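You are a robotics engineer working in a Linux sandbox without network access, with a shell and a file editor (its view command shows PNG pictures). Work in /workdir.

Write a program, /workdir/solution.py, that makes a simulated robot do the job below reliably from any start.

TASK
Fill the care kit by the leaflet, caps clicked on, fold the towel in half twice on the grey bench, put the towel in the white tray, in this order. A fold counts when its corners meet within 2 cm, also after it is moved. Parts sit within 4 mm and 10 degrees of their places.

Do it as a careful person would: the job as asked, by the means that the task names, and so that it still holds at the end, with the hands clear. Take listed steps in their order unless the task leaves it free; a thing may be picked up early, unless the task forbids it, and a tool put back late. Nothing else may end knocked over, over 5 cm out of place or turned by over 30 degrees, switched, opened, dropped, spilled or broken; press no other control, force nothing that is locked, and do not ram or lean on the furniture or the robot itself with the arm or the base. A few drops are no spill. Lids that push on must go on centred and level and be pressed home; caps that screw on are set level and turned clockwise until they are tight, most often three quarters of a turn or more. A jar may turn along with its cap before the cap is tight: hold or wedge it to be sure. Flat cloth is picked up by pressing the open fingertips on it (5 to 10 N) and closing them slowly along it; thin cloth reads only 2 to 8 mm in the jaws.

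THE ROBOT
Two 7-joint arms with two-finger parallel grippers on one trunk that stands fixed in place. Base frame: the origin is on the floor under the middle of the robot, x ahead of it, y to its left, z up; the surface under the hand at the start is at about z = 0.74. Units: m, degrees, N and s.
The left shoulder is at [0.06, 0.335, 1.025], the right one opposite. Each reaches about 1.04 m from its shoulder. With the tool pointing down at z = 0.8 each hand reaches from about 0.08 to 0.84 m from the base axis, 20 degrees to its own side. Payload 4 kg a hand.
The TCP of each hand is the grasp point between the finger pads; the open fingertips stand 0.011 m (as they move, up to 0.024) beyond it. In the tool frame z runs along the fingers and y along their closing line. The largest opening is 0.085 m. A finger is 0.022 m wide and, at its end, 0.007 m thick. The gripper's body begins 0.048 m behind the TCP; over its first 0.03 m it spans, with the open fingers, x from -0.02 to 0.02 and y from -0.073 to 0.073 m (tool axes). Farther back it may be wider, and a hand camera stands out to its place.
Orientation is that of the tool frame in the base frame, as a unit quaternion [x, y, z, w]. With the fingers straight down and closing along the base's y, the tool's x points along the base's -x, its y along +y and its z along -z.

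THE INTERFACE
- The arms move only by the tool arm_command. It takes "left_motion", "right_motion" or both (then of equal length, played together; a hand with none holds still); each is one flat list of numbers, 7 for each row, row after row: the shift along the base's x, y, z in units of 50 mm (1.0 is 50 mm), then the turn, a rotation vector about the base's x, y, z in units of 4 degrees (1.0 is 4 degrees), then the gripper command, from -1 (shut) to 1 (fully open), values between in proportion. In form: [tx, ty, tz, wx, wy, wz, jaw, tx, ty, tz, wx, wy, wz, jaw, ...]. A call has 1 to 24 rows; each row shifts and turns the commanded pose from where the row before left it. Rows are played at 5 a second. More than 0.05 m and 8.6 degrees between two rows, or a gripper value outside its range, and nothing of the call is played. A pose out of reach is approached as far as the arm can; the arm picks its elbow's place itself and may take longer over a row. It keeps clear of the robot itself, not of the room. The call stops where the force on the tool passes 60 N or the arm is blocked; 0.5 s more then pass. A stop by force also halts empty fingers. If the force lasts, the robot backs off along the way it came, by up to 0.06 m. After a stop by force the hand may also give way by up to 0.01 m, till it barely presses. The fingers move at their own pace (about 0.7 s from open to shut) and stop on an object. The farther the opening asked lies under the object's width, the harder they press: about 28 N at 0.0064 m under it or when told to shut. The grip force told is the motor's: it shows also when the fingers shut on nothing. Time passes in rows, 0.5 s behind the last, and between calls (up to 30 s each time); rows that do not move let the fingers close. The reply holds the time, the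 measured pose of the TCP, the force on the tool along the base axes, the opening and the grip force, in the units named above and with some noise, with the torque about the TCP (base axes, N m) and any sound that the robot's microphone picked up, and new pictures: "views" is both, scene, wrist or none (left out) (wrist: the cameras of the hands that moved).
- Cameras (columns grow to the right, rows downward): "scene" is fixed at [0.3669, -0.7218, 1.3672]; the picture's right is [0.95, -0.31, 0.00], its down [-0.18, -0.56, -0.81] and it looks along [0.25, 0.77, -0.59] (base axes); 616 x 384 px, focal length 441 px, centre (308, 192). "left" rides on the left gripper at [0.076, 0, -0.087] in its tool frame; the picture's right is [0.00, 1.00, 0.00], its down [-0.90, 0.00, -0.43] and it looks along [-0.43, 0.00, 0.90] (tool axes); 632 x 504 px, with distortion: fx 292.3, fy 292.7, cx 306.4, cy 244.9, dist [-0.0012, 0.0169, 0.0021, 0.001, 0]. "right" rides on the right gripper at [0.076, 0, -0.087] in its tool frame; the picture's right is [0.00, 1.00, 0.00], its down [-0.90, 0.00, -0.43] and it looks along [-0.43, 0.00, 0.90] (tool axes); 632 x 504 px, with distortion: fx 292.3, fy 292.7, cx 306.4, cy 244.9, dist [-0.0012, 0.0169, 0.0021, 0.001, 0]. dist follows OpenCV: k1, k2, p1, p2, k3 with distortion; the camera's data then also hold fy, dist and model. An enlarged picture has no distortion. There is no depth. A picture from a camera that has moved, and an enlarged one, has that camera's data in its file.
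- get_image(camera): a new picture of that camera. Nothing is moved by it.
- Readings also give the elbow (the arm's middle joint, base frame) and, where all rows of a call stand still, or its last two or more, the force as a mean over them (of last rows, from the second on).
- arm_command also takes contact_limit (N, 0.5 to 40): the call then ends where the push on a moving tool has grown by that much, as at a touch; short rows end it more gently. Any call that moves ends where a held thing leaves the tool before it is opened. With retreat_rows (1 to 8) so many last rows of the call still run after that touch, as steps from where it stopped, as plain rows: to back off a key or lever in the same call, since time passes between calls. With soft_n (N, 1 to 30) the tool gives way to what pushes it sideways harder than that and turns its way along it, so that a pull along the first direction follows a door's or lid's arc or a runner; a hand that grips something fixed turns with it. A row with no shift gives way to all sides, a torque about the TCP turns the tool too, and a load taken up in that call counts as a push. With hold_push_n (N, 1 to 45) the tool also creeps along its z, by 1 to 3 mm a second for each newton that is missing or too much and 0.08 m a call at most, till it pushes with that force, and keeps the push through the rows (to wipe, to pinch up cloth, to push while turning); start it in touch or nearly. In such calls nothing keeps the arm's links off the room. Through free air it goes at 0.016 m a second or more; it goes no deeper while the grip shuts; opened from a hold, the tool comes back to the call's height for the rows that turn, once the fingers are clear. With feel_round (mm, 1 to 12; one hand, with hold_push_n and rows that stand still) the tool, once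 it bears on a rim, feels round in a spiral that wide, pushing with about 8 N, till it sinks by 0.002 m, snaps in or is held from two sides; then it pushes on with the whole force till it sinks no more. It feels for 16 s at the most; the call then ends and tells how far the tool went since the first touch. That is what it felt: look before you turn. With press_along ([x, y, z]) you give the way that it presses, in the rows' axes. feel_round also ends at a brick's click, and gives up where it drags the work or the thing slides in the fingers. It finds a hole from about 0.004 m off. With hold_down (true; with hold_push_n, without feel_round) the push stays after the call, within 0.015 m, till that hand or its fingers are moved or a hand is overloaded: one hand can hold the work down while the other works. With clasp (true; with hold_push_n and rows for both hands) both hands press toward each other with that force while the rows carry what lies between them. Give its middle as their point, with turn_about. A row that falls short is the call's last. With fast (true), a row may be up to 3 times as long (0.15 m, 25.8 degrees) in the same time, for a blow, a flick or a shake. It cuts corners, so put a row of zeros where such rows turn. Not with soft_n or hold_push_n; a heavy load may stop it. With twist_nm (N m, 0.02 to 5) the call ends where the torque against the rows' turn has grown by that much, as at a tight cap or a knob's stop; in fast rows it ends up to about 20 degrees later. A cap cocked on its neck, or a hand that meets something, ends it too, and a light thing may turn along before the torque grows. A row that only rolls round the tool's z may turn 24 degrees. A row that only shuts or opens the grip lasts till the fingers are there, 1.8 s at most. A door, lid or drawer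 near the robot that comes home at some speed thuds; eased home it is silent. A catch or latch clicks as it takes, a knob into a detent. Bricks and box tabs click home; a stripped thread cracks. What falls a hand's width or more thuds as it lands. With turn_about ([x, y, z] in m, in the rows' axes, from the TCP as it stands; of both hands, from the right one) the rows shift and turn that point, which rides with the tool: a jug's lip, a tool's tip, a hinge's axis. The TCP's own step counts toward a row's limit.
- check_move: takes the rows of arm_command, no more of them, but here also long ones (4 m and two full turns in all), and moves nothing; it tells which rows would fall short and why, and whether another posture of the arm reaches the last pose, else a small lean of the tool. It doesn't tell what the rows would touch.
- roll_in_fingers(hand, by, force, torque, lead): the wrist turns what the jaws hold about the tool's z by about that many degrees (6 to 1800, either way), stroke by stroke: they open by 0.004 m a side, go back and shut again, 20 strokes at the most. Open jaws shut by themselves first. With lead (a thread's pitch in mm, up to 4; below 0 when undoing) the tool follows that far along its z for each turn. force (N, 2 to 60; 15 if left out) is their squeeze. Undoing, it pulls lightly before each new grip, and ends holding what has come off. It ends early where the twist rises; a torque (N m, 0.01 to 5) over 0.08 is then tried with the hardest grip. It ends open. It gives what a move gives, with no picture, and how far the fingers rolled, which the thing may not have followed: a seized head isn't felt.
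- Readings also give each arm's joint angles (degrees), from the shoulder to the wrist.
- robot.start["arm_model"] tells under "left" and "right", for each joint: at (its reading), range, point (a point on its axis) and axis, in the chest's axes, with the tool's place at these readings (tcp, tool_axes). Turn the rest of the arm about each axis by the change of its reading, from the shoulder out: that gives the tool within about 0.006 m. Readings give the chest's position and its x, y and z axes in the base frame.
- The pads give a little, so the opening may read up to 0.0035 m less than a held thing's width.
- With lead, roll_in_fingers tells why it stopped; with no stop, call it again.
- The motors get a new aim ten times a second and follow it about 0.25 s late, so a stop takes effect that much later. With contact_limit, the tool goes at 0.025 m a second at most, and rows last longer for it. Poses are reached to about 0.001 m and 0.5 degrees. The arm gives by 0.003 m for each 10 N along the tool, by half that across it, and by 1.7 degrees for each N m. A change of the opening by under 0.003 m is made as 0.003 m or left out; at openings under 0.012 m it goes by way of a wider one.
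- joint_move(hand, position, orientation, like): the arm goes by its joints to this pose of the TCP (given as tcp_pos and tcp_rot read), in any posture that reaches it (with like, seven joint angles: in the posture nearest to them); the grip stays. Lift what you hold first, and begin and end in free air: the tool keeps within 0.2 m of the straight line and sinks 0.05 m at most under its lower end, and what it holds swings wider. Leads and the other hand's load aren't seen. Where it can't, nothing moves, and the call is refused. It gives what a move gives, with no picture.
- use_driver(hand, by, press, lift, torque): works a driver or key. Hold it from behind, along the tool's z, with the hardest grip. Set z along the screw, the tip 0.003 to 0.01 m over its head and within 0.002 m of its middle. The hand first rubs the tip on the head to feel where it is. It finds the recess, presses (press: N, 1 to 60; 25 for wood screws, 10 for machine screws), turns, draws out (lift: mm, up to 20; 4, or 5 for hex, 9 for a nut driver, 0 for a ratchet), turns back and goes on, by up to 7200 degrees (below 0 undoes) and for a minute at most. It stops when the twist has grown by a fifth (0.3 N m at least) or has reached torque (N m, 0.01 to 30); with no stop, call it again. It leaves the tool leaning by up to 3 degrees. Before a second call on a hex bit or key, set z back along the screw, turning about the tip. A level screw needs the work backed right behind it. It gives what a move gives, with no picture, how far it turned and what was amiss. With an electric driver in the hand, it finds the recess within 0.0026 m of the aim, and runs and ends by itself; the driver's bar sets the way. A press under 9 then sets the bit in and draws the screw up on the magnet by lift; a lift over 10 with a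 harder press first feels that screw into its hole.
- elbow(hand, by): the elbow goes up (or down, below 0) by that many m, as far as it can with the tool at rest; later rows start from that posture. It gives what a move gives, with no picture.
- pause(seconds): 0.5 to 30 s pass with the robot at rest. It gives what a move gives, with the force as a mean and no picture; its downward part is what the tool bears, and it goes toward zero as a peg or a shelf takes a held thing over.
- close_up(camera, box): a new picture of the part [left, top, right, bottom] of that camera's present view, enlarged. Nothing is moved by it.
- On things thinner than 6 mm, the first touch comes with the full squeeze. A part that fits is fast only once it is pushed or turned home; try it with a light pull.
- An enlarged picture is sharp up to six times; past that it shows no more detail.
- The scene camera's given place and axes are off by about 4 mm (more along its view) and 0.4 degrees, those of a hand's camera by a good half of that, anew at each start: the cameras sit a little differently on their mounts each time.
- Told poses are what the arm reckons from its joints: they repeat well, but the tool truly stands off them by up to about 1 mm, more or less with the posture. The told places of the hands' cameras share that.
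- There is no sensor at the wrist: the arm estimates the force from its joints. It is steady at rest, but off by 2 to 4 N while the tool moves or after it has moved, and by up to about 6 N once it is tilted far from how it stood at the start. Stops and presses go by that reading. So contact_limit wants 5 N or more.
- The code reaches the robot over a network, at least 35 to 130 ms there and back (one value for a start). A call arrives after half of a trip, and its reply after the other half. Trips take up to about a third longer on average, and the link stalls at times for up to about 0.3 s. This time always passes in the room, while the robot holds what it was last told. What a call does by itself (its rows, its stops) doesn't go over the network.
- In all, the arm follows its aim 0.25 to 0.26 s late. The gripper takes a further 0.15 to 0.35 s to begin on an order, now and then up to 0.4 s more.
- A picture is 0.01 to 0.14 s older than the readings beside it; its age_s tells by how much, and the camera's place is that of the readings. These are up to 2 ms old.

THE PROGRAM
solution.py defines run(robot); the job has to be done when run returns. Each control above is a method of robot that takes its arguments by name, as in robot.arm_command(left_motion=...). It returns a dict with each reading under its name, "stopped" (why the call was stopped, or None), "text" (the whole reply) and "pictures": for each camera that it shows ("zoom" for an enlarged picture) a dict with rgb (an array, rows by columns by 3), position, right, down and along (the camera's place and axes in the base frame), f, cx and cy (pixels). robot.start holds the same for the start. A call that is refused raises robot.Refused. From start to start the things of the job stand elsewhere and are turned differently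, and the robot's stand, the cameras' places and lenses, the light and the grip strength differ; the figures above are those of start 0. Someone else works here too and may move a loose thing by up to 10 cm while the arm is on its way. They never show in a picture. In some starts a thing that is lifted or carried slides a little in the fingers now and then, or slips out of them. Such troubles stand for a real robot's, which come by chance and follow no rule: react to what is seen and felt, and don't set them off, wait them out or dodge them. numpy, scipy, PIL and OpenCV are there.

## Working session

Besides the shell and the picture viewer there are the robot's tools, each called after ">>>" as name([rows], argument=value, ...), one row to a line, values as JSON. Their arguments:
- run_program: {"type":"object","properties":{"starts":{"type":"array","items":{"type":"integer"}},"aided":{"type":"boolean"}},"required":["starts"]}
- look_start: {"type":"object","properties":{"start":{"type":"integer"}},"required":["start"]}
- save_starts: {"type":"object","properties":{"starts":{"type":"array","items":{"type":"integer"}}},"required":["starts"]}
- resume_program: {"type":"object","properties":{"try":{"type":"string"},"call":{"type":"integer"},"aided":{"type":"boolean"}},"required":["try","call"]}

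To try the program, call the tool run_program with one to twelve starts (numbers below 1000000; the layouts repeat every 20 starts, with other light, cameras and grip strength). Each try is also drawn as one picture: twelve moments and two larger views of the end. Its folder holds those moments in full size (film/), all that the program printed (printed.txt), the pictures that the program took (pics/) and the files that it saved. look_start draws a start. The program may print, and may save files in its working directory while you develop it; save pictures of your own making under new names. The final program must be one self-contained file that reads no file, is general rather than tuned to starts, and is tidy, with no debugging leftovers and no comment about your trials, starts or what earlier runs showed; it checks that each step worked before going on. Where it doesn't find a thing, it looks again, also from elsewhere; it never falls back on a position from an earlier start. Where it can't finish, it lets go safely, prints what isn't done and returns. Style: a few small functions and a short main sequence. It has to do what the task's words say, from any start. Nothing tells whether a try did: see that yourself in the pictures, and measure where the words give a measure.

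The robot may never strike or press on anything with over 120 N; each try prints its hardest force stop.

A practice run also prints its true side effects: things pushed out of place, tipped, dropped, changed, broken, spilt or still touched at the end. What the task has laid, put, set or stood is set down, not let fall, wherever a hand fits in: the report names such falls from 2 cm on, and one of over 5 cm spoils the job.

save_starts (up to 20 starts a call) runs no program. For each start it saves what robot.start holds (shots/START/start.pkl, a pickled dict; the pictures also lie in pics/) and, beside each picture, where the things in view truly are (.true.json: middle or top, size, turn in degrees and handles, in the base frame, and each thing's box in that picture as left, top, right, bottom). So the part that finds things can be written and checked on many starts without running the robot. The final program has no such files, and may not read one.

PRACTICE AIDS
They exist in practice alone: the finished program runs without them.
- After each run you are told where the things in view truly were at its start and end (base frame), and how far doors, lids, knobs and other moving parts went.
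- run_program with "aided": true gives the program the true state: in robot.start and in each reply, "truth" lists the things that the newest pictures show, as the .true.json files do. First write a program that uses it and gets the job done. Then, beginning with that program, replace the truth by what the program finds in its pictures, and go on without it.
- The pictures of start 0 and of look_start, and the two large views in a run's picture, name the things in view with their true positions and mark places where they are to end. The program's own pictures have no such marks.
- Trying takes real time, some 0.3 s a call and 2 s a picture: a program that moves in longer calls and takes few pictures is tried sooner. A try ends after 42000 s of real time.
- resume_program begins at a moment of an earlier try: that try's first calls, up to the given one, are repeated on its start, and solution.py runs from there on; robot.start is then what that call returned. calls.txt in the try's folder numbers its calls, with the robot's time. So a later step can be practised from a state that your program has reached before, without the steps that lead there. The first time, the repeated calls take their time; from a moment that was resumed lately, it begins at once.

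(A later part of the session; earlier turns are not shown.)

```bash
cd /workdir; cat src/b_kit.py
```

```text
# ---------------------------------------------------------------- the kit

FLOOR_Z = BENCH_Z + 0.004
RIM_Z = BENCH_Z + 0.022
TRAY_HALF = np.array([0.100, 0.155])
FOAM_EDGE = 0.0422
INSIDE = TRAY_HALF - 0.0025
HOLE_Z = FLOOR_Z + 0.002
POCKET = np.array([0.0, (FOAM_EDGE - INSIDE[1]) / 2])
CLEAR_Z = FLOOR_Z + 0.108
HOVER_Z = CLEAR_Z + 0.025
JAW_PLAY = 0.014
HUES = {"red": 2, "orange": 28, "yellow": 50, "green": 124, "blue": -141, "purple": -87}


class Part:
    """A round part. Its shape is a list of rings (height, radius, colour up to the next ring), in mm.
    It goes into the foam hole at hole, in the tray's frame, or onto the part named by onto."""

    def __init__(self, name, shape, grip, hole=None, onto=None, seat=0.0):
        self.name, self.onto = name, onto
        self.rings = np.array([ring[:2] for ring in shape]) / 1000
        self.colours = [ring[2] for ring in shape]
        self.mark = next(colour for colour in self.colours if colour in HUES)
        self.height = self.rings[-1, 0]
        self.grip, self.seat = grip / 1000, seat / 1000
        self.width = 2 * self.radius(self.grip)
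        self.hole = None if hole is None else np.array(hole) / 1000

    def radius(self, above):
        """The largest radius from a height upward."""
        z, r = self.rings.T
        return max(np.interp(above, z, r), r[z >= above].max(initial=0.0)) if above < self.height else 0.0


def cap_shape(radius, height, colour):
    return [(0, radius, colour), (height - 1.3, radius, colour), (height, radius - 1.3, colour)]


PARTS = [
    Part("mist bottle", [(0, 15, "white"), (20, 15, "blue"), (46, 15, "white"), (50, 15, "white"), (55, 9.3, "white"),
                         (63, 9, "white"), (64, 6, "white"), (74, 5.6, "white")], 27, hole=(-64, 124.2)),
    Part("blower", [(0, 17.5, "black"), (20, 17.5, "black"), (30, 20.7, "black"), (40, 21, "black"), (50, 18.5, "black"),
                    (58, 12.5, "black"), (63, 6, "red"), (92, 2, "red")], 30, hole=(0, 123.7)),
    Part("dropper", [(0, 11.5, "white"), (20, 11.5, "green"), (38, 11.5, "white"), (40, 11.5, "white"), (44, 6.5, "white"),
                     (50, 6.3, "white"), (53, 3.2, "white"), (60, 1.7, "white")], 22, hole=(64, 123.8)),
    Part("swab tube", [(0, 13, "yellow"), (24, 13, "yellow"), (52, 13, "white"), (62, 13, "white")], 32, hole=(64, 70.3)),
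    Part("brush", [(0, 10, "purple"), (34, 10, "purple"), (36, 7.7, "white"), (42.5, 7.5, "white"), (43, 5.7, "black"),
                   (51, 6.4, "black"), (58, 4.2, "black")], 21, hole=(0, 68.3)),
    Part("grease pot", [(0, 16, "white"), (16, 16, "orange"), (25, 16, "white"), (27, 16, "white"), (28, 13.5, "white"),
                        (34, 13.3, "white")], 19, hole=(-64, 70.4)),
    Part("purple cap", cap_shape(10, 26, "purple"), 8, onto="brush", seat=36),
    Part("orange lid", cap_shape(16.5, 11, "orange"), 2.5, onto="grease pot", seat=28),
    Part("green cap", cap_shape(9, 20, "green"), 5, onto="dropper", seat=44),
    Part("blue cap", cap_shape(12, 24, "blue"), 7, onto="mist bottle", seat=54),
]
PART = {part.name: part for part in PARTS}


def foam_template(yaw, cell):
    """The foam with its holes and a margin round it, as a plan."""
    middle = (FOAM_EDGE + INSIDE[1]) / 2
    xy = to_frame(np.array([0.0, 0.0, yaw]), Plan((0, 0), 0.13, cell, 0.0).points)
    beyond = (np.abs(xy) - [INSIDE[0], INSIDE[1] - middle]).max(axis=-1)
    image = np.where(beyond < 0, 1.0, -1.0) * (beyond < 0.018)
    for part in PARTS:
        if part.hole is not None:
            image[np.linalg.norm(xy - part.hole + [0.0, middle], axis=-1) < part.rings[0, 1]] = 0.0
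    return image.astype(np.float32), middle


def tray_edges(tray, camera):
    """The steps from dark to light at the rim and the foam."""
    xs, ys = np.linspace(-0.085, 0.085, 30), np.linspace(-0.14, 0.14, 50)
    foam_z = FLOOR_Z if to_frame(tray, camera)[1] < FOAM_EDGE else RIM_Z
    return ([(side * INSIDE[0], y, RIM_Z, side, 0) for side in (-1, 1) for y in ys]
            + [(x, side * INSIDE[1], RIM_Z, 0, side) for side in (-1, 1) for x in xs]
            + [(x, FOAM_EDGE, foam_z, 0, -1) for x in xs])


def find_tray(picture):
    """The tray's (x, y, yaw) from its foam and rim, or None."""
    plan = Plan((0.55, -0.2), 0.7, 0.004, RIM_Z)
    rgb = balanced(picture, blur=1.5)
    foam = (np.abs(np.log(rgb[..., 2] / rgb[..., 0]) - 0.17) < 0.13) & (np.abs(rgb[..., 1] - 0.48) < 0.27)
    foam = plan.draw(picture, foam.astype(np.float32) - 0.4) * in_view(picture, project(picture, plan.points))
    guesses = []
    for yaw in range(0, 180, 4):
        template, middle = foam_template(yaw, plan.cell)
        fit = cv2.matchTemplate(foam, template / np.abs(template).sum(), cv2.TM_CCORR)
        index = np.array(np.unravel_index(fit.argmax(), fit.shape)) + len(template) // 2
        guesses += [(fit.max(), (*plan.place(index) - middle * heading(y + 90), y)) for y in (yaw, yaw + 180)]
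    fits = [fit_edges(tray_edges, [picture], np.array(tray), np.zeros(6), 0.012) for _, tray in sorted(guesses)[-4:]]
    tray, _, share = max(fits, key=lambda fit: fit[2])
    return tray if share > 0.6 else None


def colour_maps(picture):
    """For each colour's name, how much each pixel looks like it, from 0 to 1."""
    rgb = np.log(balanced(picture, blur=0.6))
    warm, lime = rgb[..., 0] - rgb[..., 1:].mean(axis=-1), 0.866 * (rgb[..., 1] - rgb[..., 2])
    hue = np.degrees(np.arctan2(lime, warm))
    vivid = np.clip((np.hypot(warm, lime) - 0.15) / 0.1, 0, 1)
    dark = np.clip((-0.75 - rgb.max(axis=-1)) / 0.3, 0, 1)
    maps = {name: vivid * np.exp(-(wrap(hue - own) / 18) ** 4) for name, own in HUES.items()}
    return dict(maps, black=dark, white=(1 - vivid) * (1 - dark))


def likeness(part, picture, feet):
    """For each foot place, how well the part's colours fit there (up to 1), and whether it is in view."""
    if "maps" not in picture:
        picture["maps"] = colour_maps(picture)
    maps = picture["maps"]
    sight = picture["position"] - feet - part.height / 2 * UP
    sight /= np.linalg.norm(sight, axis=1, keepdims=True)
    facing = np.arctan2(sight[:, 1], sight[:, 0])[:, None]

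    def seen(colour, z, r, angles):
        turn = facing + np.radians(angles)
        points = feet[:, None] + np.stack([r * np.cos(turn), r * np.sin(turn), np.full(turn.shape, z)], axis=-1)
        return sample(maps[colour], project(picture, points)).mean(axis=1)

    sums = {colour: np.zeros((2, len(feet))) for colour in part.colours}
    rings = np.vstack([part.rings, [part.height, 0.0]])
    for colour, low, high in zip(part.colours, rings, rings[1:]):
        area = np.maximum((high - low)[0] * np.linalg.norm(sight[:, :2], axis=1) - (high - low)[1] * sight[:, 2], 0.0)
        for share in (0.25, 0.75):
            sums[colour] += [area * seen(colour, *(low + share * (high - low)), [-50, -20, 20, 50]), area]
    score = np.prod([(0.1 + 0.9 * total / (area + 1e-5)) ** (0.5 if colour == "white" else 1)
                     for colour, (total, area) in sums.items()], axis=0)
    z = part.rings[part.colours.index(part.mark), 0]
    around = seen(part.mark, z, part.radius(z) + 0.005, [-90, -45, 0, 45, 90]) * 0.7
    around += seen(part.mark, part.height, part.radius(z) + 0.005, [-135, 135, 180]) * 0.3
    return score * (1 - around), in_view(picture, project(picture, feet + part.height / 2 * UP))


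def edge_field(image, soft):
    """Edges as vectors of doubled direction, so that their polarity does not count."""
    image = cv2.GaussianBlur(image.astype(np.float32), (0, 0), 1.5)
    gy, gx = np.gradient(image, axis=(0, 1))
    field = np.stack([(gx * gx - gy * gy).sum(axis=-1), (2 * gx * gy).sum(axis=-1)], axis=-1)
    size = np.sqrt(np.linalg.norm(field, axis=-1, keepdims=True))
    return field / (size * (size + soft) + 1e-9)


def fit_part(part, picture, foot, axes=((1, 0, 0), (0, 1, 0)), reach=0.006):
    """The foot's place, shifted along two axes till the part's outline lies on the picture's edges,
    and how strong those edges are (up to 1)."""
    turn = np.radians(np.arange(0, 360, 7.5))
    hidden = RIM_Z - HOLE_Z if foot[2] == HOLE_Z else 0.0
    rings = np.array([at_height(r * np.stack([np.cos(turn), np.sin(turn)], axis=1), max(z, hidden)) for z, r in part.rings])
    middle = part.height * 0.6 * UP
    pixel = np.linalg.norm(foot + middle - picture["position"]) / picture["f"] / 3
    for margin in (int(reach / pixel), 5):
        circles = project(picture, foot + rings)
        corner = np.floor(circles.min(axis=(0, 1))) - 4
        size = np.minimum(3 * (np.ceil(circles.max(axis=(0, 1))) + 4 - corner), 900).astype(int)
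        drawing = np.zeros((size[1], size[0], 8), np.float32)
        for k, colour in enumerate(part.colours):
            hull = cv2.convexHull(np.round(((circles[k:k + 2].reshape(-1, 2) - corner) * 3 - 0.5) * 16).astype(np.int32))
            drawing[cv2.fillConvexPoly(np.zeros(size[::-1], np.uint8), hull, 1, shift=4) > 0] = np.eye(8)[part.colours.index(colour)]
        template = edge_field(drawing, 1.0)
        grid = (np.moveaxis(np.indices(size + 2 * margin), 0, -1).transpose(1, 0, 2) - margin + 0.5) / 3 + corner
        fit = cv2.matchTemplate(edge_field(sample(np.sqrt(picture["rgb"].astype(np.float32)), grid), 0.25), template, cv2.TM_CCORR)
        peak = np.array(np.unravel_index(fit.argmax(), fit.shape))
        near = np.linalg.norm(np.moveaxis(np.indices(fit.shape), 0, -1) - peak, axis=-1) < 4
        shift = (np.array(ndimage.center_of_mass(near * np.maximum(fit - 0.85 * fit.max(), 1e-9)))[::-1] - margin) / 3
        slopes = (project(picture, foot + middle + 0.001 * np.array(axes)) - project(picture, foot + middle)) / 0.001
        foot = foot + np.linalg.solve(slopes.T, shift) @ np.array(axes)
    return foot, fit.max() / np.linalg.norm(template, axis=-1).sum()


def find_part(part, pictures, tray, others):
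    """Where the part stands in or round the tray, clear of the other parts' feet, or None."""
    feet = Plan(tray[:2], 0.29, 0.003, BENCH_Z).points.reshape(-1, 3)
    within = to_frame(tray, feet)
    feet[:, 2] = np.select([(np.abs(within) > TRAY_HALF).any(axis=1), within[:, 1] < FOAM_EDGE], [BENCH_Z, FLOOR_Z], RIM_Z)
    if part.hole is not None:
        feet[np.linalg.norm(within - part.hole, axis=1) < 0.004, 2] = HOLE_Z
    for foot in others:
        feet = feet[np.linalg.norm(feet[:, :2] - foot[:2], axis=1) > part.width / 2 + 0.008]
    scores, seen = np.transpose([np.hstack([likeness(part, picture, some) for some in np.array_split(feet, 3)])
                                 for picture in pictures], (1, 0, 2))
    score = np.sort(scores * seen, axis=0)[-2:].mean(axis=0)
    found = []
    for _ in range(3):
        k = score.argmax()
        fits = [fit_part(part, picture, feet[k]) for picture, visible in zip(pictures, seen[:, k]) if visible]
        if fits:
            foot, edges = max(fits, key=lambda fit: fit[1])
            found.append((score[k] * edges ** 2, foot))
        score[np.linalg.norm(feet - feet[k], axis=1) < 0.015] = 0.0
    worth, foot = max(found, key=lambda f: f[0], default=(0.0, None))
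    print("  found", part.name, [round(float(f[0]), 3) for f in found])
    return foot if worth > 0.03 else None


def see_part(part, picture, foot, **options):
    """The foot's exact place if the part stands about there, else None."""
    foot, edges = fit_part(part, picture, foot, **options)
    like, visible = likeness(part, picture, foot[None])
    print("  see", part.name, round(float(edges), 2), round(float(like[0]), 2))
    return foot if edges > 0.25 and like[0] > 0.15 else None


def grip_pose(part, foot, yaw, tilt):
    """The pose that grips a standing part, with the hand tilted toward its camera by tilt degrees."""
    p = pose(foot, yaw, tilt * heading(yaw), part.width + JAW_PLAY)
    low_corner = 0.011 * abs(np.sin(np.radians(tilt)))
    return changed(p, (part.grip + low_corner) * UP - finger_length(part.width) * rotation(p).apply(UP))


def hand_gaps(xy, grip, opening, posts):
    """For each box of a hand turned as in grip: how far above the fingertips it begins, and its level
    distance to each post (x, y, top, radius) when the fingertips stand at xy."""
    half, axes = opening / 2, np.array([-heading(grip[3]), heading(grip[3] + 90)])
    slope = np.sin(np.radians(-grip[4:6] @ axes[0]))
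    d = (posts[:, :2] - xy[..., None, :2]) @ axes.T
    for rise, out, *size in ((0.0, 0.0, 0.011, half + 0.008), (0.022, 0.0, 0.014, half + 0.018), (0.036, 0.0, 0.02, half + 0.031),
                             (0.06, 0.0, 0.02, 0.068), (0.078, 0.0, 0.05, 0.068), (0.078, 0.06, 0.05, 0.068)):
        beyond = np.abs(d - [out + (rise + 0.01) * slope, 0.0]) - size
        yield rise - out * slope - (size[0] - 0.011) * abs(slope), np.linalg.norm(np.maximum(beyond, 0.0), axis=-1) - posts[:, 3]


def low_route(part, hand, grip, source, target, posts):
    """Places for a held part's foot that lead from over source, where the hand's pose is grip,
    to over target as low as the posts allow."""
    plan = Plan((source + target) / 2, np.linalg.norm(source - target) / 2 + 0.03, 0.005, source[2])
    reach = np.linalg.norm(plan.points[..., None, :2] - posts[:, :2], axis=-1) - posts[:, 3] - part.radius(0.0)
    needed = np.max([np.where(gap < 0.009, posts[:, 2] - rise - part.grip, RIM_Z).max(axis=-1, initial=RIM_Z)
                     for rise, gap in [(-part.grip, reach), *hand_gaps(plan.points, grip, part.width, posts)]], axis=0) + 0.01
    length = stretch(hand, grip, at_height(plan.points, needed) - source)
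    awkward = (length < ARM_FOLDED) | (length > ARM_REACH)
    corners = plan.points[::2, ::2].reshape(-1, 3)[:, :2]
    heights, costs = [], 0.0
    for end in (source, target):
        cells = tuple(np.moveaxis(np.round(plan.index(np.linspace(end[:2], corners, 50))).astype(int), -1, 0))
        heights.append(needed[cells].max(axis=0))
        costs += (np.linalg.norm(corners - end[:2], axis=1) + 0.02) * (heights[-1] - FLOOR_Z) + awkward[cells].sum(axis=0)
    k = np.argmin(costs)
    return [at_height(xy, z[k]) for xy, z in zip((source, corners[k], corners[k], target), np.repeat(heights, 2, axis=0))]


class Kit:
    """Fills the kit with the right hand."""

    def __init__(self, arms):
        self.arms, self.hand = arms, "right"
        self.tray = None
        self.loose = {}
        self.placed = {}
        self.grip, self.offset = None, np.zeros(3)
        self.skews = itertools.cycle([0, 20, -20])

    def go(self, *poses, **options):
        return self.arms.go(self.hand, *[within_reach(self.hand, p) for p in poses], **options)

    def look(self, *poses, **options):
        """Move, and return the hand's picture from there."""
        self.go(*poses, rest=1, views="wrist", **options)
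        return self.arms.seen(self.hand)

    def rise(self, z):
        here = self.arms.pose[self.hand]
        if here[2] < z - 0.01:
            self.go(changed(here, z=min(here[2] + 0.04, z)), changed(here, z=z), step=0.03)

    def views_round(self, tray, distance):
        """Pictures of a place from three sides, then of both ends of the tray from low down."""
        hand, opening = self.hand, self.arms.pose[self.hand][6]
        yaws = easy_yaw(hand, tray) + np.array([-95, 0, 95]) + next(self.skews)
        if self.arms.pose[hand][3] > yaws[1]:
            yaws = yaws[::-1]
        poses = [view_pose(hand, at_height(from_frame(tray, [0.0, y]), RIM_Z), distance, yaw, lean, 16, opening)
                 for yaw, y, lean in zip(yaws, (0.0, -0.04, 0.0), (-10, -4, -10))]
        poses += [pose(at_height(from_frame(tray, [0.0, y]), HOVER_Z + distance - 0.3), yaw, opening=opening)
                  for yaw, y in ((yaws[2], -0.1), (yaws[2], 0.1), (yaws[1], 0.1))]
        self.rise(CLEAR_Z + 0.1)
        for p in poses:
            self.look(p, step=0.05)
            yield self.arms.reply["pictures"][hand]

    def survey_tray(self):
        """Find the tray, and measure it and the camera's mounting in pictures from all round it."""
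        pictures = list(self.arms.reply.get("pictures", {}).values())[::-1]
        searches = [np.array([x, y, 0.0]) for x, y in ((0.5, -0.3), (0.45, 0.0), (0.45, -0.55))]
        for _ in range(6):
            found = next((tray for tray in map(find_tray, pictures) if tray is not None), None)
            guess = self.tray if found is None else found
            if guess is None and not searches:
                break
            pictures = list(self.views_round(searches.pop(0), 0.42) if guess is None else self.views_round(guess, 0.32))
            self.tray = None
            if guess is not None:
                tray, mount, share = fit_edges(tray_edges, pictures, guess, self.arms.mount[self.hand], 0.012)
                print("survey", tray.round(4).tolist(), (mount * 1000).round(1), round(share, 2))
                if share > 0.7:
                    self.tray, self.arms.mount[self.hand] = tray, mount
                    return [remounted(picture, mount) for picture in pictures]
        raise Failed("the tray was not found")

    def survey(self):
        """Find the tray and every part that is not yet in its place."""
        pictures = self.survey_tray()
        self.loose = {}
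        for part in sorted(PARTS, key=lambda p: (p.name != "orange lid", p.onto is not None)):
            if part.name not in self.placed:
                foot = find_part(part, pictures, self.tray, self.feet().values())
                if foot is not None:
                    self.loose[part.name] = foot

    def feet(self):
        return dict(self.loose, **{name: at_height(from_frame(self.tray, p), p[2]) for name, p in self.placed.items()})

    def place_of(self, part):
        if part.onto:
            return self.feet()[part.onto] + part.seat * UP
        return at_height(from_frame(self.tray, part.hole), HOLE_Z)

    def follow_tray(self, picture):
        """Measure the tray anew. False if it is no longer where it was."""
        tray, _, share = fit_edges(tray_edges, [picture], self.tray, np.zeros(6), 0.005)
        print("  tray", ((tray - self.tray) * [1000, 1000, 1]).round(1), round(share, 2))
        if share > 0.5:
            self.tray = tray
        return share > 0.5

    def locate_tray(self):
        """Where the tray stands now. The hand comes back to where it waits."""
        waiting = self.arms.pose[self.hand]
        view = view_pose(self.hand, at_height(self.tray, RIM_Z), 0.36, easy_yaw(self.hand, self.tray), -4, 16)
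        if not self.follow_tray(self.look(view, step=0.05)):
            self.survey_tray()
            self.rise(waiting[2])
        self.go(waiting, step=0.05)
        return self.tray

    def posts(self, *without):
        """The parts as upright posts: x, y, top and radius."""
        return np.array([(*foot[:2], foot[2] + z, PART[name].radius(z - 0.005))
                         for name, foot in self.feet().items() if name not in without
                         for z in np.arange(PART[name].height, 0.0, -0.005)]).reshape(-1, 4)

    def choose_grip(self, part, source, target):
        """The yaw and tilt that reach both places and keep the hand clearest of the walls and the other parts."""
        wall = [(x, y) for x in np.linspace(-1, 1, 41) for y in (-1, 1, FOAM_EDGE / INSIDE[1])]
        wall += [(x, y) for x in (-1, 1) for y in np.linspace(-1, 1, 61)]
        posts = np.vstack([self.posts(part.name, part.onto), [(*xy, RIM_Z - 0.003, 0.0) for xy in from_frame(self.tray, wall * INSIDE)]])
        way = np.linspace(0.0, target - source, 6)
        way = np.vstack([way, way + 0.08 * UP])
        choices = []
        for yaw in easy_yaw(self.hand, source) + np.arange(-120, 121, 4.0):
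            for tilt in sorted(range(-21, 22, 3), key=abs):
                grip = grip_pose(part, source, yaw, tilt)
                length = stretch(self.hand, grip, way)
                strain = max(ARM_FOLDED + 0.006 - length.min(), length.max() + 0.004 - ARM_REACH, 0.0)
                if strain == 0.0:
                    break
            gap = min(gap[posts[:, 2] > foot[2] + part.grip + rise - 0.003].min(initial=0.012)
                      for foot in (source, target) for rise, gap in hand_gaps(foot, grip, grip[6], posts))
            choices.append((gap - 10 * strain - 3e-4 * abs(tilt) - 1e-5 * abs(yaw - self.arms.pose[self.hand][3]), yaw, tilt))
        print("  grip", np.round(max(choices), 4).tolist())
        return max(choices)[1:]

    def holds(self, part):
        return abs(self.arms.width(self.hand) - part.width) < 0.004

    def holding(self, foot):
        """The pose that has the held part's foot at a place."""
        return np.r_[foot - rotation(self.grip).apply(self.offset), self.grip[3:]]

    def pick(self, part):
        """Look at the part from above and again between the fingers, then grip it. Returns its place."""
        foot = self.loose[part.name]
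        turn = self.choose_grip(part, foot, self.place_of(part))
        self.rise(HOVER_Z)
        foot = see_part(part, self.look(changed(grip_pose(part, foot, *turn), z=HOVER_Z), step=0.05), foot)
        if foot is None:
            return None
        grip = grip_pose(part, foot, *turn)
        self.go(changed(grip, 0.05 * UP), step=0.03)
        picture = self.look(grip, step=0.01, contact_limit=10)
        foot = None if self.arms.reply["stopped"] else see_part(part, picture, foot, reach=0.004)
        if foot is None:
            return None
        self.grip = changed(grip, opening=part.width - 0.007)
        self.go(self.grip)
        self.offset = rotation(grip).inv().apply(foot - self.arms.position(self.hand)) * [1, 0, 1]
        return foot if self.holds(part) else None

    def carry(self, part, source, target):
        """Take the held part from over one place to over another. Returns the picture from there."""
        route = low_route(part, self.hand, self.holding(source), source, target, self.posts(part.name))
        print("  route", [round(float(p[2] - FLOOR_Z), 3) for p in route[1:3]])
        return self.look(*map(self.holding, route), step=0.02)

    def aim(self, part, picture):
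        """Where the held part's foot has to go, by the picture from just over its place; None if
        the part is askew in the fingers or the place is not there."""
        turn = rotation(self.arms.pose[self.hand])
        held = self.arms.position(self.hand) + turn.apply(self.offset)
        seen = see_part(part, picture, held, axes=(turn.apply([0, 1, 0]), UP), reach=0.01)
        if seen is None or not self.follow_tray(picture):
            return None
        target = self.place_of(part)
        if part.onto:
            base = see_part(PART[part.onto], picture, self.feet()[part.onto], reach=0.003)
            target = target if base is None else base + part.seat * UP
        print("  aim", (turn.inv().apply([seen - held, target - self.place_of(part)]) * 1000).round(1).tolist())
        self.note(part, target - seen)
        return target - (seen - held) * [1, 1, seen[2] < held[2] - 0.003]

    def note(self, part, shift):
        pass

    def lower(self, goal, force, step=0.004):
        """Go down to a touch. Returns how far above the goal that was."""
        self.go(changed(goal, -0.006 * UP), step=step, contact_limit=force)
        return self.arms.position(self.hand)[2] - goal[2]

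    def snapped(self):
        return "snap" in self.arms.reply["text"]

    def put(self, part, target):
        """Lower the held part into its hole or onto its neck. Returns whether it went home."""
        goal = self.holding(target)
        self.go(changed(goal, z=self.arms.pose[self.hand][2]))
        above = self.lower(goal, 7)
        print("  above", round(above, 4))
        if above > 0.006:
            self.go(self.arms.pose[self.hand], rest=2, hold_push_n=8, feel_round=4, press_along=[0.0, 0.0, -1.0])
            self.arms.sync(self.hand)
            print("  felt")
        if part.onto and not self.snapped():
            self.lower(changed(self.arms.pose[self.hand], z=goal[2] - 0.008), 15, 0.002)
        return self.snapped() or not part.onto

    def release(self, part):
        """Let go and go up. Returns the picture from there."""
        self.go(changed(self.arms.pose[self.hand], opening=part.width + JAW_PLAY))
        here = self.arms.pose[self.hand]
        return self.look(changed(here, 0.04 * UP), changed(here, z=HOVER_Z), step=0.03)

    def press(self, part):
        """Press a cap home with the shut fingertips. Returns whether it clicked."""
        top = within_reach(self.hand, pose(self.place_of(part) + (part.height + finger_length(0.0)) * UP, self.grip[3], opening=0.0))
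        top[:2] -= finger_length(0.0) * rotation(top).apply(UP)[:2]
        self.go(changed(top, z=HOVER_Z), rest=1)
        self.go(changed(top, 0.015 * UP), step=0.02)
        for force in (30, 40):
            self.lower(changed(top, -0.025 * UP), force, 0.003)
            if self.snapped():
                break
        clicked = self.snapped()
        self.rise(HOVER_Z)
        return clicked

    def fit(self, part):
        """One try at bringing a part to its place, checked by eye."""
        source = self.pick(part)
        if source is None:
            self.release(part)
            return False
        picture = self.carry(part, source, self.place_of(part))
        target = self.aim(part, picture) if self.holds(part) else None
        if target is None:
            if self.holds(part):
                self.carry(part, self.place_of(part), source)
                self.lower(self.holding(source), 7)
            self.release(part)
            return False
        del self.loose[part.name]
        home = self.put(part, target)
        picture = self.release(part)
        self.follow_tray(picture)
        foot = see_part(part, picture, self.place_of(part))
        if foot is None or np.linalg.norm(foot - self.place_of(part)) > 0.004 or not (home or self.press(part)):
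            return False
        self.placed[part.name] = np.r_[to_frame(self.tray, foot), foot[2]]
        return True

    def put_down(self):
        """Set down what the hand may hold, and go up."""
        here = self.arms.pose[self.hand]
        if self.arms.width(self.hand) > here[6] + 0.002:
            self.lower(changed(here, z=BENCH_Z + 0.025), 7)
            self.go(changed(self.arms.pose[self.hand], opening=self.arms.width(self.hand) + JAW_PLAY))
        self.rise(HOVER_Z)

    def fill(self):
        self.survey()
        for part in PARTS:
            for _ in range(4):
                print(part.name)
                if part.name in self.loose and self.fit(part):
                    break
                self.survey()
            else:
                raise Failed(f"the {part.name} is not in its place")
```

```bash
cd /workdir; cat src/c_towel.py; cat src/e_main.py; cat freeze.sh build.sh; cat exp_towel19.py
```

```text
# ---------------------------------------------------------------- the towel

TOWEL_SIDE = 0.297
PLY = 0.0012
PRESS = 9.0
BITE = 0.044
TILT, FLAT = 45.0, 72.0
AHEAD, DEPTH = 0.024, 0.022
FLAPS = {"clean": 0.07, "creased": 0.082, "missed": 0.092}
CLEAR_OF_EDGE = ((0.05, 0.09, 40), (0.065, 0.03, FLAT), (0.055, -0.04, 90))
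WEDGE = ((0.004, -0.04, 100), (0.004, -0.024, 100), (0.011, -0.014, 100), (0.011, -0.006, 100), (0.003, 0.0, 100), (0.003, 0.001, FLAT))
SHORT_WEDGE = ((0.004, -0.04, 100), (0.004, -0.016, 100), (0.006, -0.008, 100), (0.003, 0.0, 100), (0.003, 0.009, 80), (-0.007, 0.009, FLAT))
PEEL = ((0.04, 0.03, 40), (0.12, 0.04, 0), (0.25, 0.042, -35), (0.63, 0.042, -40),
        (0.8, 0.038, -40), (0.95, 0.03, -40), (1.0, 0.018, -40), (1.0, 0.014, -40))
LIFT = ((0.0, 0.02, FLAT, 0), (0.1, 0.08, 45, 0), (0.35, 0.17, 12, 15), (0.6, 0.23, -4, 50), (1.0, 0.25, -10, 90))
LAY = ((1.0, 1.8, 1.0), (1.0, 1.0, 1.0), (0.7, 0.8, 0.85), (0.4, 0.58, 0.55), (0.15, 0.3, 0.2), (0.0, 0.0, 0.0))
OUT_OF_TRAY = (0.045, 0.01, 9.0)
STACK_GRIP = (0.024, 0.027)
THICKNESS = {1: (0.0008, 0.00225), 2: (0.0021, 0.006), 4: (0.0034, 0.008)}
X, Y = np.eye(2)

# How the left hand takes so many layers over the bench's left edge: how far from their corner,
# with what overhang in each try, and with the towel at what angle.
EdgeGrip = collections.namedtuple("EdgeGrip", "layers ahead overhangs angle")
CLEAN = EdgeGrip(1, 0.031, (0.027, 0.017, 0.027), 0.0)
CREASED = EdgeGrip(1, 0.03, (0.017, 0.027, 0.014), 0.0)
STRIP = EdgeGrip(2, 0.058, (0.027, 0.031, 0.035), 0.0)
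SQUARE = EdgeGrip(4, 0.045, (0.037, 0.037, 0.037), -8.0)


class Spoilt(Exception):
    """The towel is not held or does not lie as it should."""


def bench_edges(corner, camera):
    """The bench's front and left edges, from the corner where they meet; from outside, its side would confuse."""
    x, y = to_frame(corner, camera)
    run = np.linspace(0.01, 0.4, 60)
    return [(0, -s, BENCH_Z, 1, 0) for s in run[:60 if x > 0 else 1]] + [(s, 0, BENCH_Z, 0, -1) for s in run[:60 if y < 0 else 1]]


def find_bench(picture):
    """The bench's front left corner as a frame, or None."""
    plan = Plan((0.4, 0.3), 0.45, 0.004, BENCH_Z)
    red, _, blue = np.moveaxis(plan.draw(picture, balanced(picture), 1e-3), -1, 0)
    grey = np.clip((blue - 0.45) / 0.25, 0, 1) * np.clip((1.15 - red / blue) / 0.1, 0, 1)
    clear = ndimage.minimum_filter(in_view(picture, project(picture, plan.points)), 7)
    front, left = [clear * sign * ndimage.gaussian_filter(grey, 1.0, order=order) for sign, order in ((1, (1, 0)), (-1, (0, 1)))]
    strength = np.minimum(ndimage.uniform_filter1d(front, 31, axis=1, origin=15), ndimage.uniform_filter1d(left, 31, axis=0, origin=-15))
    return np.r_[plan.place(np.unravel_index(strength.argmax(), strength.shape)), 0.0] if strength.max() > 0.15 else None


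def warmth(picture, white=None):
    rgb = balanced(picture, white)
    return np.log(rgb[..., 0] / rgb[..., 2])


def sight_ends(picture):
    """Where the lines of sight of an enlarged picture meet the level of the bench."""
    v, u = np.indices(picture["rgb"].shape[:2])[..., None] + 0.5
    sight = picture["f"] * picture["along"] + (u - picture["cx"]) * picture["right"] + (v - picture["cy"]) * picture["down"]
    return picture["position"] + sight * (BENCH_Z - picture["position"][2]) / np.minimum(sight[..., 2:], -1.0)


def lowest_point(picture, mask, place, reach):
    """The lowest pixel of a picture's mask within reach of a place, or None."""
    scale = picture["f"] / np.linalg.norm(place - picture["position"])
    labels = ndimage.label(mask, np.ones((3, 3)))[0]
    pixels = np.argwhere((labels > 0) & (np.bincount(labels.ravel())[labels] > 300))[:, ::-1] + 0.5
    pixels = pixels[np.linalg.norm(pixels - project(picture, place), axis=1) < reach * scale]
    if not len(pixels):
        return None
    return pixels[pixels[:, 1] > pixels[:, 1].max() - 0.001 * scale].mean(axis=0) + [0.0, 0.001 * scale]


def outline(plan, mask):
    """The outline of the largest patch, counter-clockwise, one point a millimetre, and its area."""
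    contours, _ = cv2.findContours((mask > 0.5).astype(np.uint8), cv2.RETR_EXTERNAL, cv2.CHAIN_APPROX_NONE)
    if not contours:
        return None, 0.0
    points = plan.place(max(contours, key=cv2.contourArea)[:, 0, ::-1])
    area = 0.5 * np.sum(points[:, 0] * np.roll(points[:, 1], -1) - points[:, 1] * np.roll(points[:, 0], -1))
    points = ndimage.gaussian_filter1d(points[::1 if area > 0 else -1], 1.5, axis=0, mode="wrap")
    points = np.vstack([points, points[:1]])
    run = np.r_[0, np.cumsum(np.linalg.norm(np.diff(points, axis=0), axis=1))]
    even = np.arange(0, max(run[-1], 0.002), 0.001)
    return np.stack([np.interp(even, run, points[:, k]) for k in (0, 1)], axis=1), abs(area)


def line_through(points):
    """A point and the direction of the best line, and the points' scatter about it."""
    middle = points.mean(axis=0)
    direction = np.linalg.svd(points - middle, full_matrices=False)[2][0]
    direction *= np.sign(direction @ (points[-1] - points[0])) or 1.0
    return middle, direction, np.std((points - middle) @ across(direction))


def crossing(p, u, q, v):
    return p + u * ((q - p) @ across(v)) / (u @ across(v))


class Tip:
    """A convex bend of the outline, with how much it looks like a corner of the towel."""

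    def __init__(self, points, index):
        self.index = index
        before = line_through(stretch_of(points, index - 45, 40))
        after = line_through(stretch_of(points, index + 6, 40))
        self.angle = 180.0 - wrap(bearing(after[1]) - bearing(before[1]))
        self.inward = unit(across(before[1]) + across(after[1]))
        self.place = points[index]
        self.quality = 0.0
        if 50 < self.angle < 135:
            apex = crossing(*before[:2], *after[:2])
            gap = np.linalg.norm(apex - points[index])
            self.quality = np.exp(-0.5 * (((self.angle - 90) / 14) ** 2 + (max(gap - 0.003, 0) / 0.004) ** 2
                                          + (max(before[2], after[2]) / 0.0015) ** 2))
            if gap < 0.006:
                self.place = apex


def tips(points):
    if points is None or len(points) < 100:
        return []
    ahead, behind = np.roll(points, -16, axis=0) - points, points - np.roll(points, 16, axis=0)
    turn = np.degrees(np.arctan2(behind[:, 0] * ahead[:, 1] - behind[:, 1] * ahead[:, 0], (ahead * behind).sum(axis=1)))
    peaks = (turn == ndimage.maximum_filter1d(turn, 31, mode="wrap")) & (turn > 28)
    return [Tip(points, int(i)) for i in np.flatnonzero(peaks)]


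def tip_near(points, place, inward, reach):
    """The outermost tip of an outline near a place, or None."""
    found = [t for t in tips(points) if t.inward @ inward > 0.7 and np.linalg.norm(t.place - place) < reach]
    print("   corner", [((t.place * 1000).round().tolist(), round(t.angle), round(float(t.quality), 2)) for t in found])
    return min(found, key=lambda t: t.place @ inward, default=None)


def stretch_of(points, first, count):
    """So many points of the outline from the first on, backward if the count is negative."""
    return points.take(range(first, first + count, np.sign(count)), axis=0, mode="wrap")


def bulge(points):
    """How far a stretch of the outline strays from its chord."""
    return np.abs((points - points[0]) @ across(unit(points[-1] - points[0]))).max()


def near_corners(points, found):
    """The near left and near right corners, if a whole edge runs between them and the right side edge is straight; else None."""
    for right in found:
        if 68 < right.angle < 100 and right.quality > 0.3 and abs(bearing(right.inward) - 45) < 30 \
                and bulge(stretch_of(points, right.index, 110)) < 0.008:
            for left in found:
                run, span = (right.index - left.index) % len(points), np.linalg.norm(left.place - right.place)
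                if 0.272 < span < 0.31 and run < 325 and 60 < left.angle < 115 and bulge(stretch_of(points, left.index, run)) < 0.03:
                    return [Corner(h, t.place, wrap(bearing(t.inward) + SIDE[h] * 45)) for h, t in zip(HANDS, (left, right))]
    return None


def outermost(points, corner, reach):
    """The point of the outline that lies farthest out at a corner, within reach of it, and how much of the corner is missing there."""
    axes = np.array([corner.point(1, 0), corner.point(0, 1)]) - corner.place
    near = [] if points is None else points[np.linalg.norm(points - corner.place, axis=1) < reach]
    if not len(near):
        raise Spoilt("a corner is not where it should be")
    place = near[(near @ axes.sum(axis=0)).argmin()]
    local = (points - place) @ axes.T
    edges = [local[(np.abs(local[:, k] - 0.055) < 0.025) & (local[:, 1 - k] < 0.02), 1 - k] for k in (0, 1)]
    return place, -0.707 * sum(np.median(edge) for edge in edges if len(edge))


def grips(points, found, combed):
    """Pairs of tips to lift the towel by, each with its worth; from the first to the second the towel is on the left.
    A whole edge is best. A corner and a point of one of its edges bring a whole edge out; once the towel is combed,
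    its nearest tip is a corner. A heap is taken by its longest, sharpest lobes."""
    middle, area = points.mean(axis=0), cv2.contourArea(points.astype(np.float32))
    for a in found:
        for b in found:
            run, span = (b.index - a.index) % len(points), np.linalg.norm(b.place - a.place)
            if 0.25 < span < 0.325 and run < 350 and bulge(stretch_of(points, a.index, run)) < 0.025 and area > 0.05 \
                    and max(abs(a.angle - 90), abs(b.angle - 90)) < 28 and max(a.quality, b.quality) > 0.3:
                yield 3 + a.quality + b.quality - abs(span - TOWEL_SIDE) / 0.04, a, b
            elif 0.08 < span and run < len(points) / 2:
                lobes = sum(min(np.linalg.norm(t.place - middle), 0.13) - max(t.angle, 45) / 1000 for t in (a, b))
                yield 10 * lobes - 5 * span - 0.6, a, b
        trailing = combed and a.angle < 115 and a.place[0] < points[:, 0].min() + 0.005
        for way in (1, -1) * int(trailing or a.quality > 0.35):
            arm = next((n for n in range(60, 260, 5) if bulge(stretch_of(points, a.index, way * n)) > 0.004 + 3e-5 * n), 260)
            if arm > 125 or trailing:
                b = Tip(points, (a.index + way * np.clip(arm - 20, 115, 210)) % len(points))
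                b.inward, b.quality = 0.707 * across(way * unit(b.place - a.place)), 0.0
                yield (1 + 0.5 * max(a.quality, trailing) + arm / 400 + 0.15 * (b.place[1] > a.place[1]), *(a, b)[::way])


def ranked(points, found, combed):
    """The grips with their worth, the best first. The near edge, which was combed last, is the likeliest to be clean."""
    options = []
    for worth, a, b in grips(points, found, combed):
        for grip in (Grip(a, b, 1.0), Grip(b, a, -1.0)):
            _, angle, _, inward = grip.line()
            options += [(worth + 0.3 * inward[0] * (worth > 1) - 0.02 * abs(angle - 90) / 90, grip)] * int(abs(angle - 90) < 115)
    return sorted(options, key=lambda option: -option[0])


def quad(points):
    """The outline's outermost points toward its four corners: near left, near right, far left, far right."""
    turn = cv2.minAreaRect((points * 1000).astype(np.float32))[2]
    ahead = heading((turn + 45) % 90 - 45)
    return np.array([points[np.argmax(points @ (x * ahead + y * across(ahead)))] for x in (-1, 1) for y in (1, -1)])


def neat(points, area, length):
    """Whether an outline is that of the towel folded to half its side by this length, with nothing standing out."""
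    sides = np.sort(cv2.minAreaRect((points * 1000).astype(np.float32))[1]) / 1000 if area > 0.01 else np.zeros(2)
    print("   neat", (sides * 1000).round().tolist(), round(area, 4), round(area / max(sides.prod(), 1e-6), 3))
    return (np.abs(sides - [TOWEL_SIDE / 2, length] - 0.008) < 0.022).all() and area > 0.82 * sides.prod()


def touch_pose(xy, up, yaw, lean, opening):
    """The pose with the lowest edge of the fingertips up above the bench at xy."""
    p = pose(at_height(xy, BENCH_Z + up), yaw, lean, opening)
    return changed(p, 0.009 * np.sin(np.radians(np.linalg.norm(lean))) * UP - finger_length(opening) * rotation(p).apply(UP))


def level_pose(hand, xy, up, yaw, opening=0.0, lean=(0.0, 0.0)):
    """The touch pose, leant further as the arm's reach needs; open fingertips stay level."""
    away = unit(xy - SHOULDER[hand][:2])
    p = within_reach(hand, touch_pose(xy, up, yaw, lean, opening), heading(yaw) * np.sign(heading(yaw) @ away) if opening else away)
    return touch_pose(xy, up, yaw, p[4:6], opening)


def pad_pose(corner, layers):
    """The left hand with its open fingertips just inside a near left corner of so many layers: one behind the other,
    or, to turn the folded towel, on both sides of its diagonal."""
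    if layers == 4:
        return level_pose("left", corner.point(0.068, 0.074), layers * PLY, 135 + corner.angle, OPEN)
    p = touch_pose(corner.point(0.06, 0.047), layers * PLY, 270 + corner.angle, (0.0, 0.0), OPEN)
    return within_reach("left", p, heading(corner.angle))


def fingertip(p, side=0.0):
    """The point between the fingertips or, with a side, the end of that pad."""
    return p[:3] + rotation(p).apply([0.0, side * p[6] / 2, finger_length(p[6])])


def opened(p, opening, side=0.0):
    """The pose with another opening in which that fingertip keeps its place."""
    new = changed(p, opening=opening)
    return changed(new, fingertip(p, side) - fingertip(new, side))


def face_pose(hand, xy, up, angle, opening=0.0, tilt=TILT, roll=0.0, back=0.0):
    """The hand at its own side of the towel, whose side edges run at angle, with the fingers leant inward
    by tilt and backward by back. The end of the lower pad is up above the bench at xy."""
    p = pose(UP, 180 + angle + SIDE[hand] * roll, tilt * heading(angle - SIDE[hand] * 90) - back * heading(angle), opening)
    return changed(p, at_height(xy, BENCH_Z + up) - fingertip(p, -SIDE[hand]))


def eased(hand, poses_of):
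    """The poses that poses_of gives for the least backward lean at which the arm is at ease in them all."""
    options = map(poses_of, sorted(range(-20, 40), key=abs))
    return next((poses for poses in options if all(at_ease(hand, p) for p in poses)), poses_of(0))


def easy_face_pose(hand, xy, up, angle, tilt=TILT, roll=0.0, back=0.0):
    return eased(hand, lambda more: [face_pose(hand, xy, up, angle, 0.0, tilt, roll, back + more)])[0]


class Corner:
    """A near corner of the towel on a hand's side."""

    def __init__(self, hand, place, angle):
        self.hand, self.place, self.angle = hand, place, angle

    def point(self, ahead, inward):
        return self.place + ahead * heading(self.angle) + inward * heading(self.angle - SIDE[self.hand] * 90)


class Grip:
    """A tip for each hand. The towel lies to the right of the line from the right hand to the left one, if the way is 1."""
    inset = {"left": 0.026, "right": 0.026}

    def __init__(self, left, right, way):
        self.ends, self.way = {"left": left, "right": right}, way

    def line(self):
        """Centre, angle and span of two pinches just inside the tips, and the direction into the towel."""
        left, right = [t.place + self.inset[h] * t.inward for h, t in self.ends.items()]
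        return (left + right) / 2, 90 + wrap(bearing(left - right) - 90), np.linalg.norm(left - right), -self.way * across(unit(left - right))


# ---------------------------------------------------------------- the job

def fold_and_stow(towel, kit, undone):
    """Fold the towel twice and lay it in the tray. What goes wrong is put down and begun anew."""
    towel.survey_bench()
    for _ in range(4):
        undone[:] = STEPS[1:]
        try:
            towel.first_fold(towel.draw_out())
            corners = towel.check_folded(towel.second_fold())
            undone.pop(0)
            tray = kit.locate_tray()
            towel.hand_over(towel.pick_folded(corners))
            towel.lay_in(tray)
            towel.check_stowed(tray)
            return undone.clear()
        except Spoilt as trouble:
            print("Beginning anew:", trouble)
            towel.put_down()
    raise Failed("the towel went wrong again and again")


def run(robot):
    arms = Arms(robot)
    kit, towel, undone = Kit(arms), Towel(arms), list(STEPS)
    try:
        kit.fill()
        undone.pop(0)
        fold_and_stow(towel, kit, undone)
    except (Failed, robot.Refused) as why:
        print(f"Not done: {', '.join(undone)} ({why}).")
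        (kit if STEPS[0] in undone else towel).put_down()
#!/bin/sh
# freeze.sh DRIVER RUN: solution.py = the dev driver on a frozen copy of the source
cd /workdir; ./build.sh; cp sol.py sol_$2.py; rm -rf src_$2; cp -r src src_$2
sed -e "s/^import os, sol,/import os, sol_$2 as sol,/" -e "s/^from sol import/from sol_$2 import/" $1.py > solution.py; head -3 solution.py
#!/bin/sh
cd /workdir; cat src/[a-z]_*.py > sol.py
import sys; sys.path.insert(0,'/workdir')
import os, sol, dev, json, pickle, glob, copy
from sol import *
dev.install(sol)
CFG={}
def corners(self):
    t=dev.truth(self.arms.reply,'towel') or dev.PICS.get('truth')
    return np.array(t['own_corners'])
def nearest(self,p):
    c=corners(self); return c[np.linalg.norm(c-p,axis=1).argmin()]
def in_tool(p,c): return rotation(p).inv().apply(c-fingertip(p))
mm=lambda v:(np.asarray(v)*1000).round().astype(int).tolist()
# tag: (hand whose fingertips the scene camera enlarges or 'c' for the corners, hand cameras to take)
SHOTS={'lifted':(None,[]),'gripped':(None,['left']),'FOLD1':(None,[]),'FOLD2':(None,[]),'look':(None,[]),'END':(None,[]),
       'laid':('c',[]),'off':(None,[]),'find':(None,[]),'arc':(None,[]),'over':('left',[]),'offered':('left',['right']),'passed':('right',[]),'bent':('right',[]),'combed':('right',['right']),'rightgrip':('right',[])}
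def note(self,tag,value=None):
    arms=self.arms; c=corners(self); arms.mount['scene']=np.zeros(6); CFG['towel']=self
    if tag=='tip': return dev.log('   tip err',mm(value-nearest(self,value)))
    if tag.endswith(' off'):
        p=arms.pose[tag.split()[0]]; d=np.linalg.norm(c-fingertip(p),axis=1)
        return dev.log('   ',tag,[mm(in_tool(p,k)) for k in c[d<max(0.1,d.min()+1e-6)]],'w',round(arms.width(tag.split()[0])*1000,1))
    if tag=='near':
        b=c[np.argsort(c[:,2])[:2]]; b=b[np.argsort(-b[:,1])]
        return dev.log('   near err',[(mm(value[h][0]-b[k,:2]),'z',mm(b[k,2]-0.74),'gap',mm(value[h][1])) for k,h in enumerate(HANDS)],mm(np.linalg.norm(value['left'][0]-value['right'][0])))
    if tag=='stack':
        return dev.log('   stack err',[mm(value-k[:2]) for k in c[np.argsort(c[:,1])[:2]]])
    dev.note(self,tag); tag=tag.split()[0]
    if tag=='look':
        CFG.setdefault('t0',arms.reply['t'])
        if arms.reply['t']-CFG['t0']>LIMIT: raise Failed('dev time limit')
    if tag not in SHOTS: return
    who,cams=SHOTS[tag]; pics={h:p for h,p in (arms.reply.get('pictures') or {}).items() if h in HANDS}; zoom={}
    if who:
        point=c.mean(axis=0) if who=='c' else fingertip(arms.pose[who])-0.04*UP
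        zoom['scene']=arms.close_up('scene',arms.robot.start['pictures']['scene'],point,0.16)
    if tag in('FOLD2','END'):
        h='left' if tag=='FOLD2' else 'right'; zoom[h]=arms.close_up(h,arms.seen(h),c.mean(axis=0),0.05)
        zoom['scene']=arms.close_up('scene',arms.robot.start['pictures']['scene'],c.mean(axis=0),0.16)
    for h in cams:
        if h not in pics: pics[h]=arms.robot.get_image(camera=h)['pictures'][h]
    n=len(glob.glob('snap_*.pkl'))
    pickle.dump(dict(tag=tag,t=arms.reply['t'],wide={h:remounted(p,arms.mount[h]) for h,p in pics.items()},zoom=zoom,corners=c,pose={h:p.copy() for h,p in arms.pose.items()}),open(f'snap_{n:02d}_{tag}.pkl','wb'))
Towel.note=note
KIT=not os.environ.get('NOKIT')
real_survey=Towel.survey_bench
def survey(self):
    CFG['towel']=self; dev.log('KIT done',self.arms.reply['t']); real_survey(self)
Towel.survey_bench=survey
if not KIT:
    Kit.fill=lambda self:None
    Kit.locate_tray=lambda self:np.array([CFG['towel'].front+0.24,CFG['towel'].left-0.23,0.0])
real_check=Towel.check_stowed
def check(self,tray):
    try: real_check(self,tray)
    finally: dev.log('in tray',mm(to_frame(tray,corners(self))-POCKET))
Towel.check_stowed=check
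def run(robot):
    dev.watch(robot,None); dev.count_pics(robot); CFG.clear()
    sol.run(robot)
LIMIT=420
```

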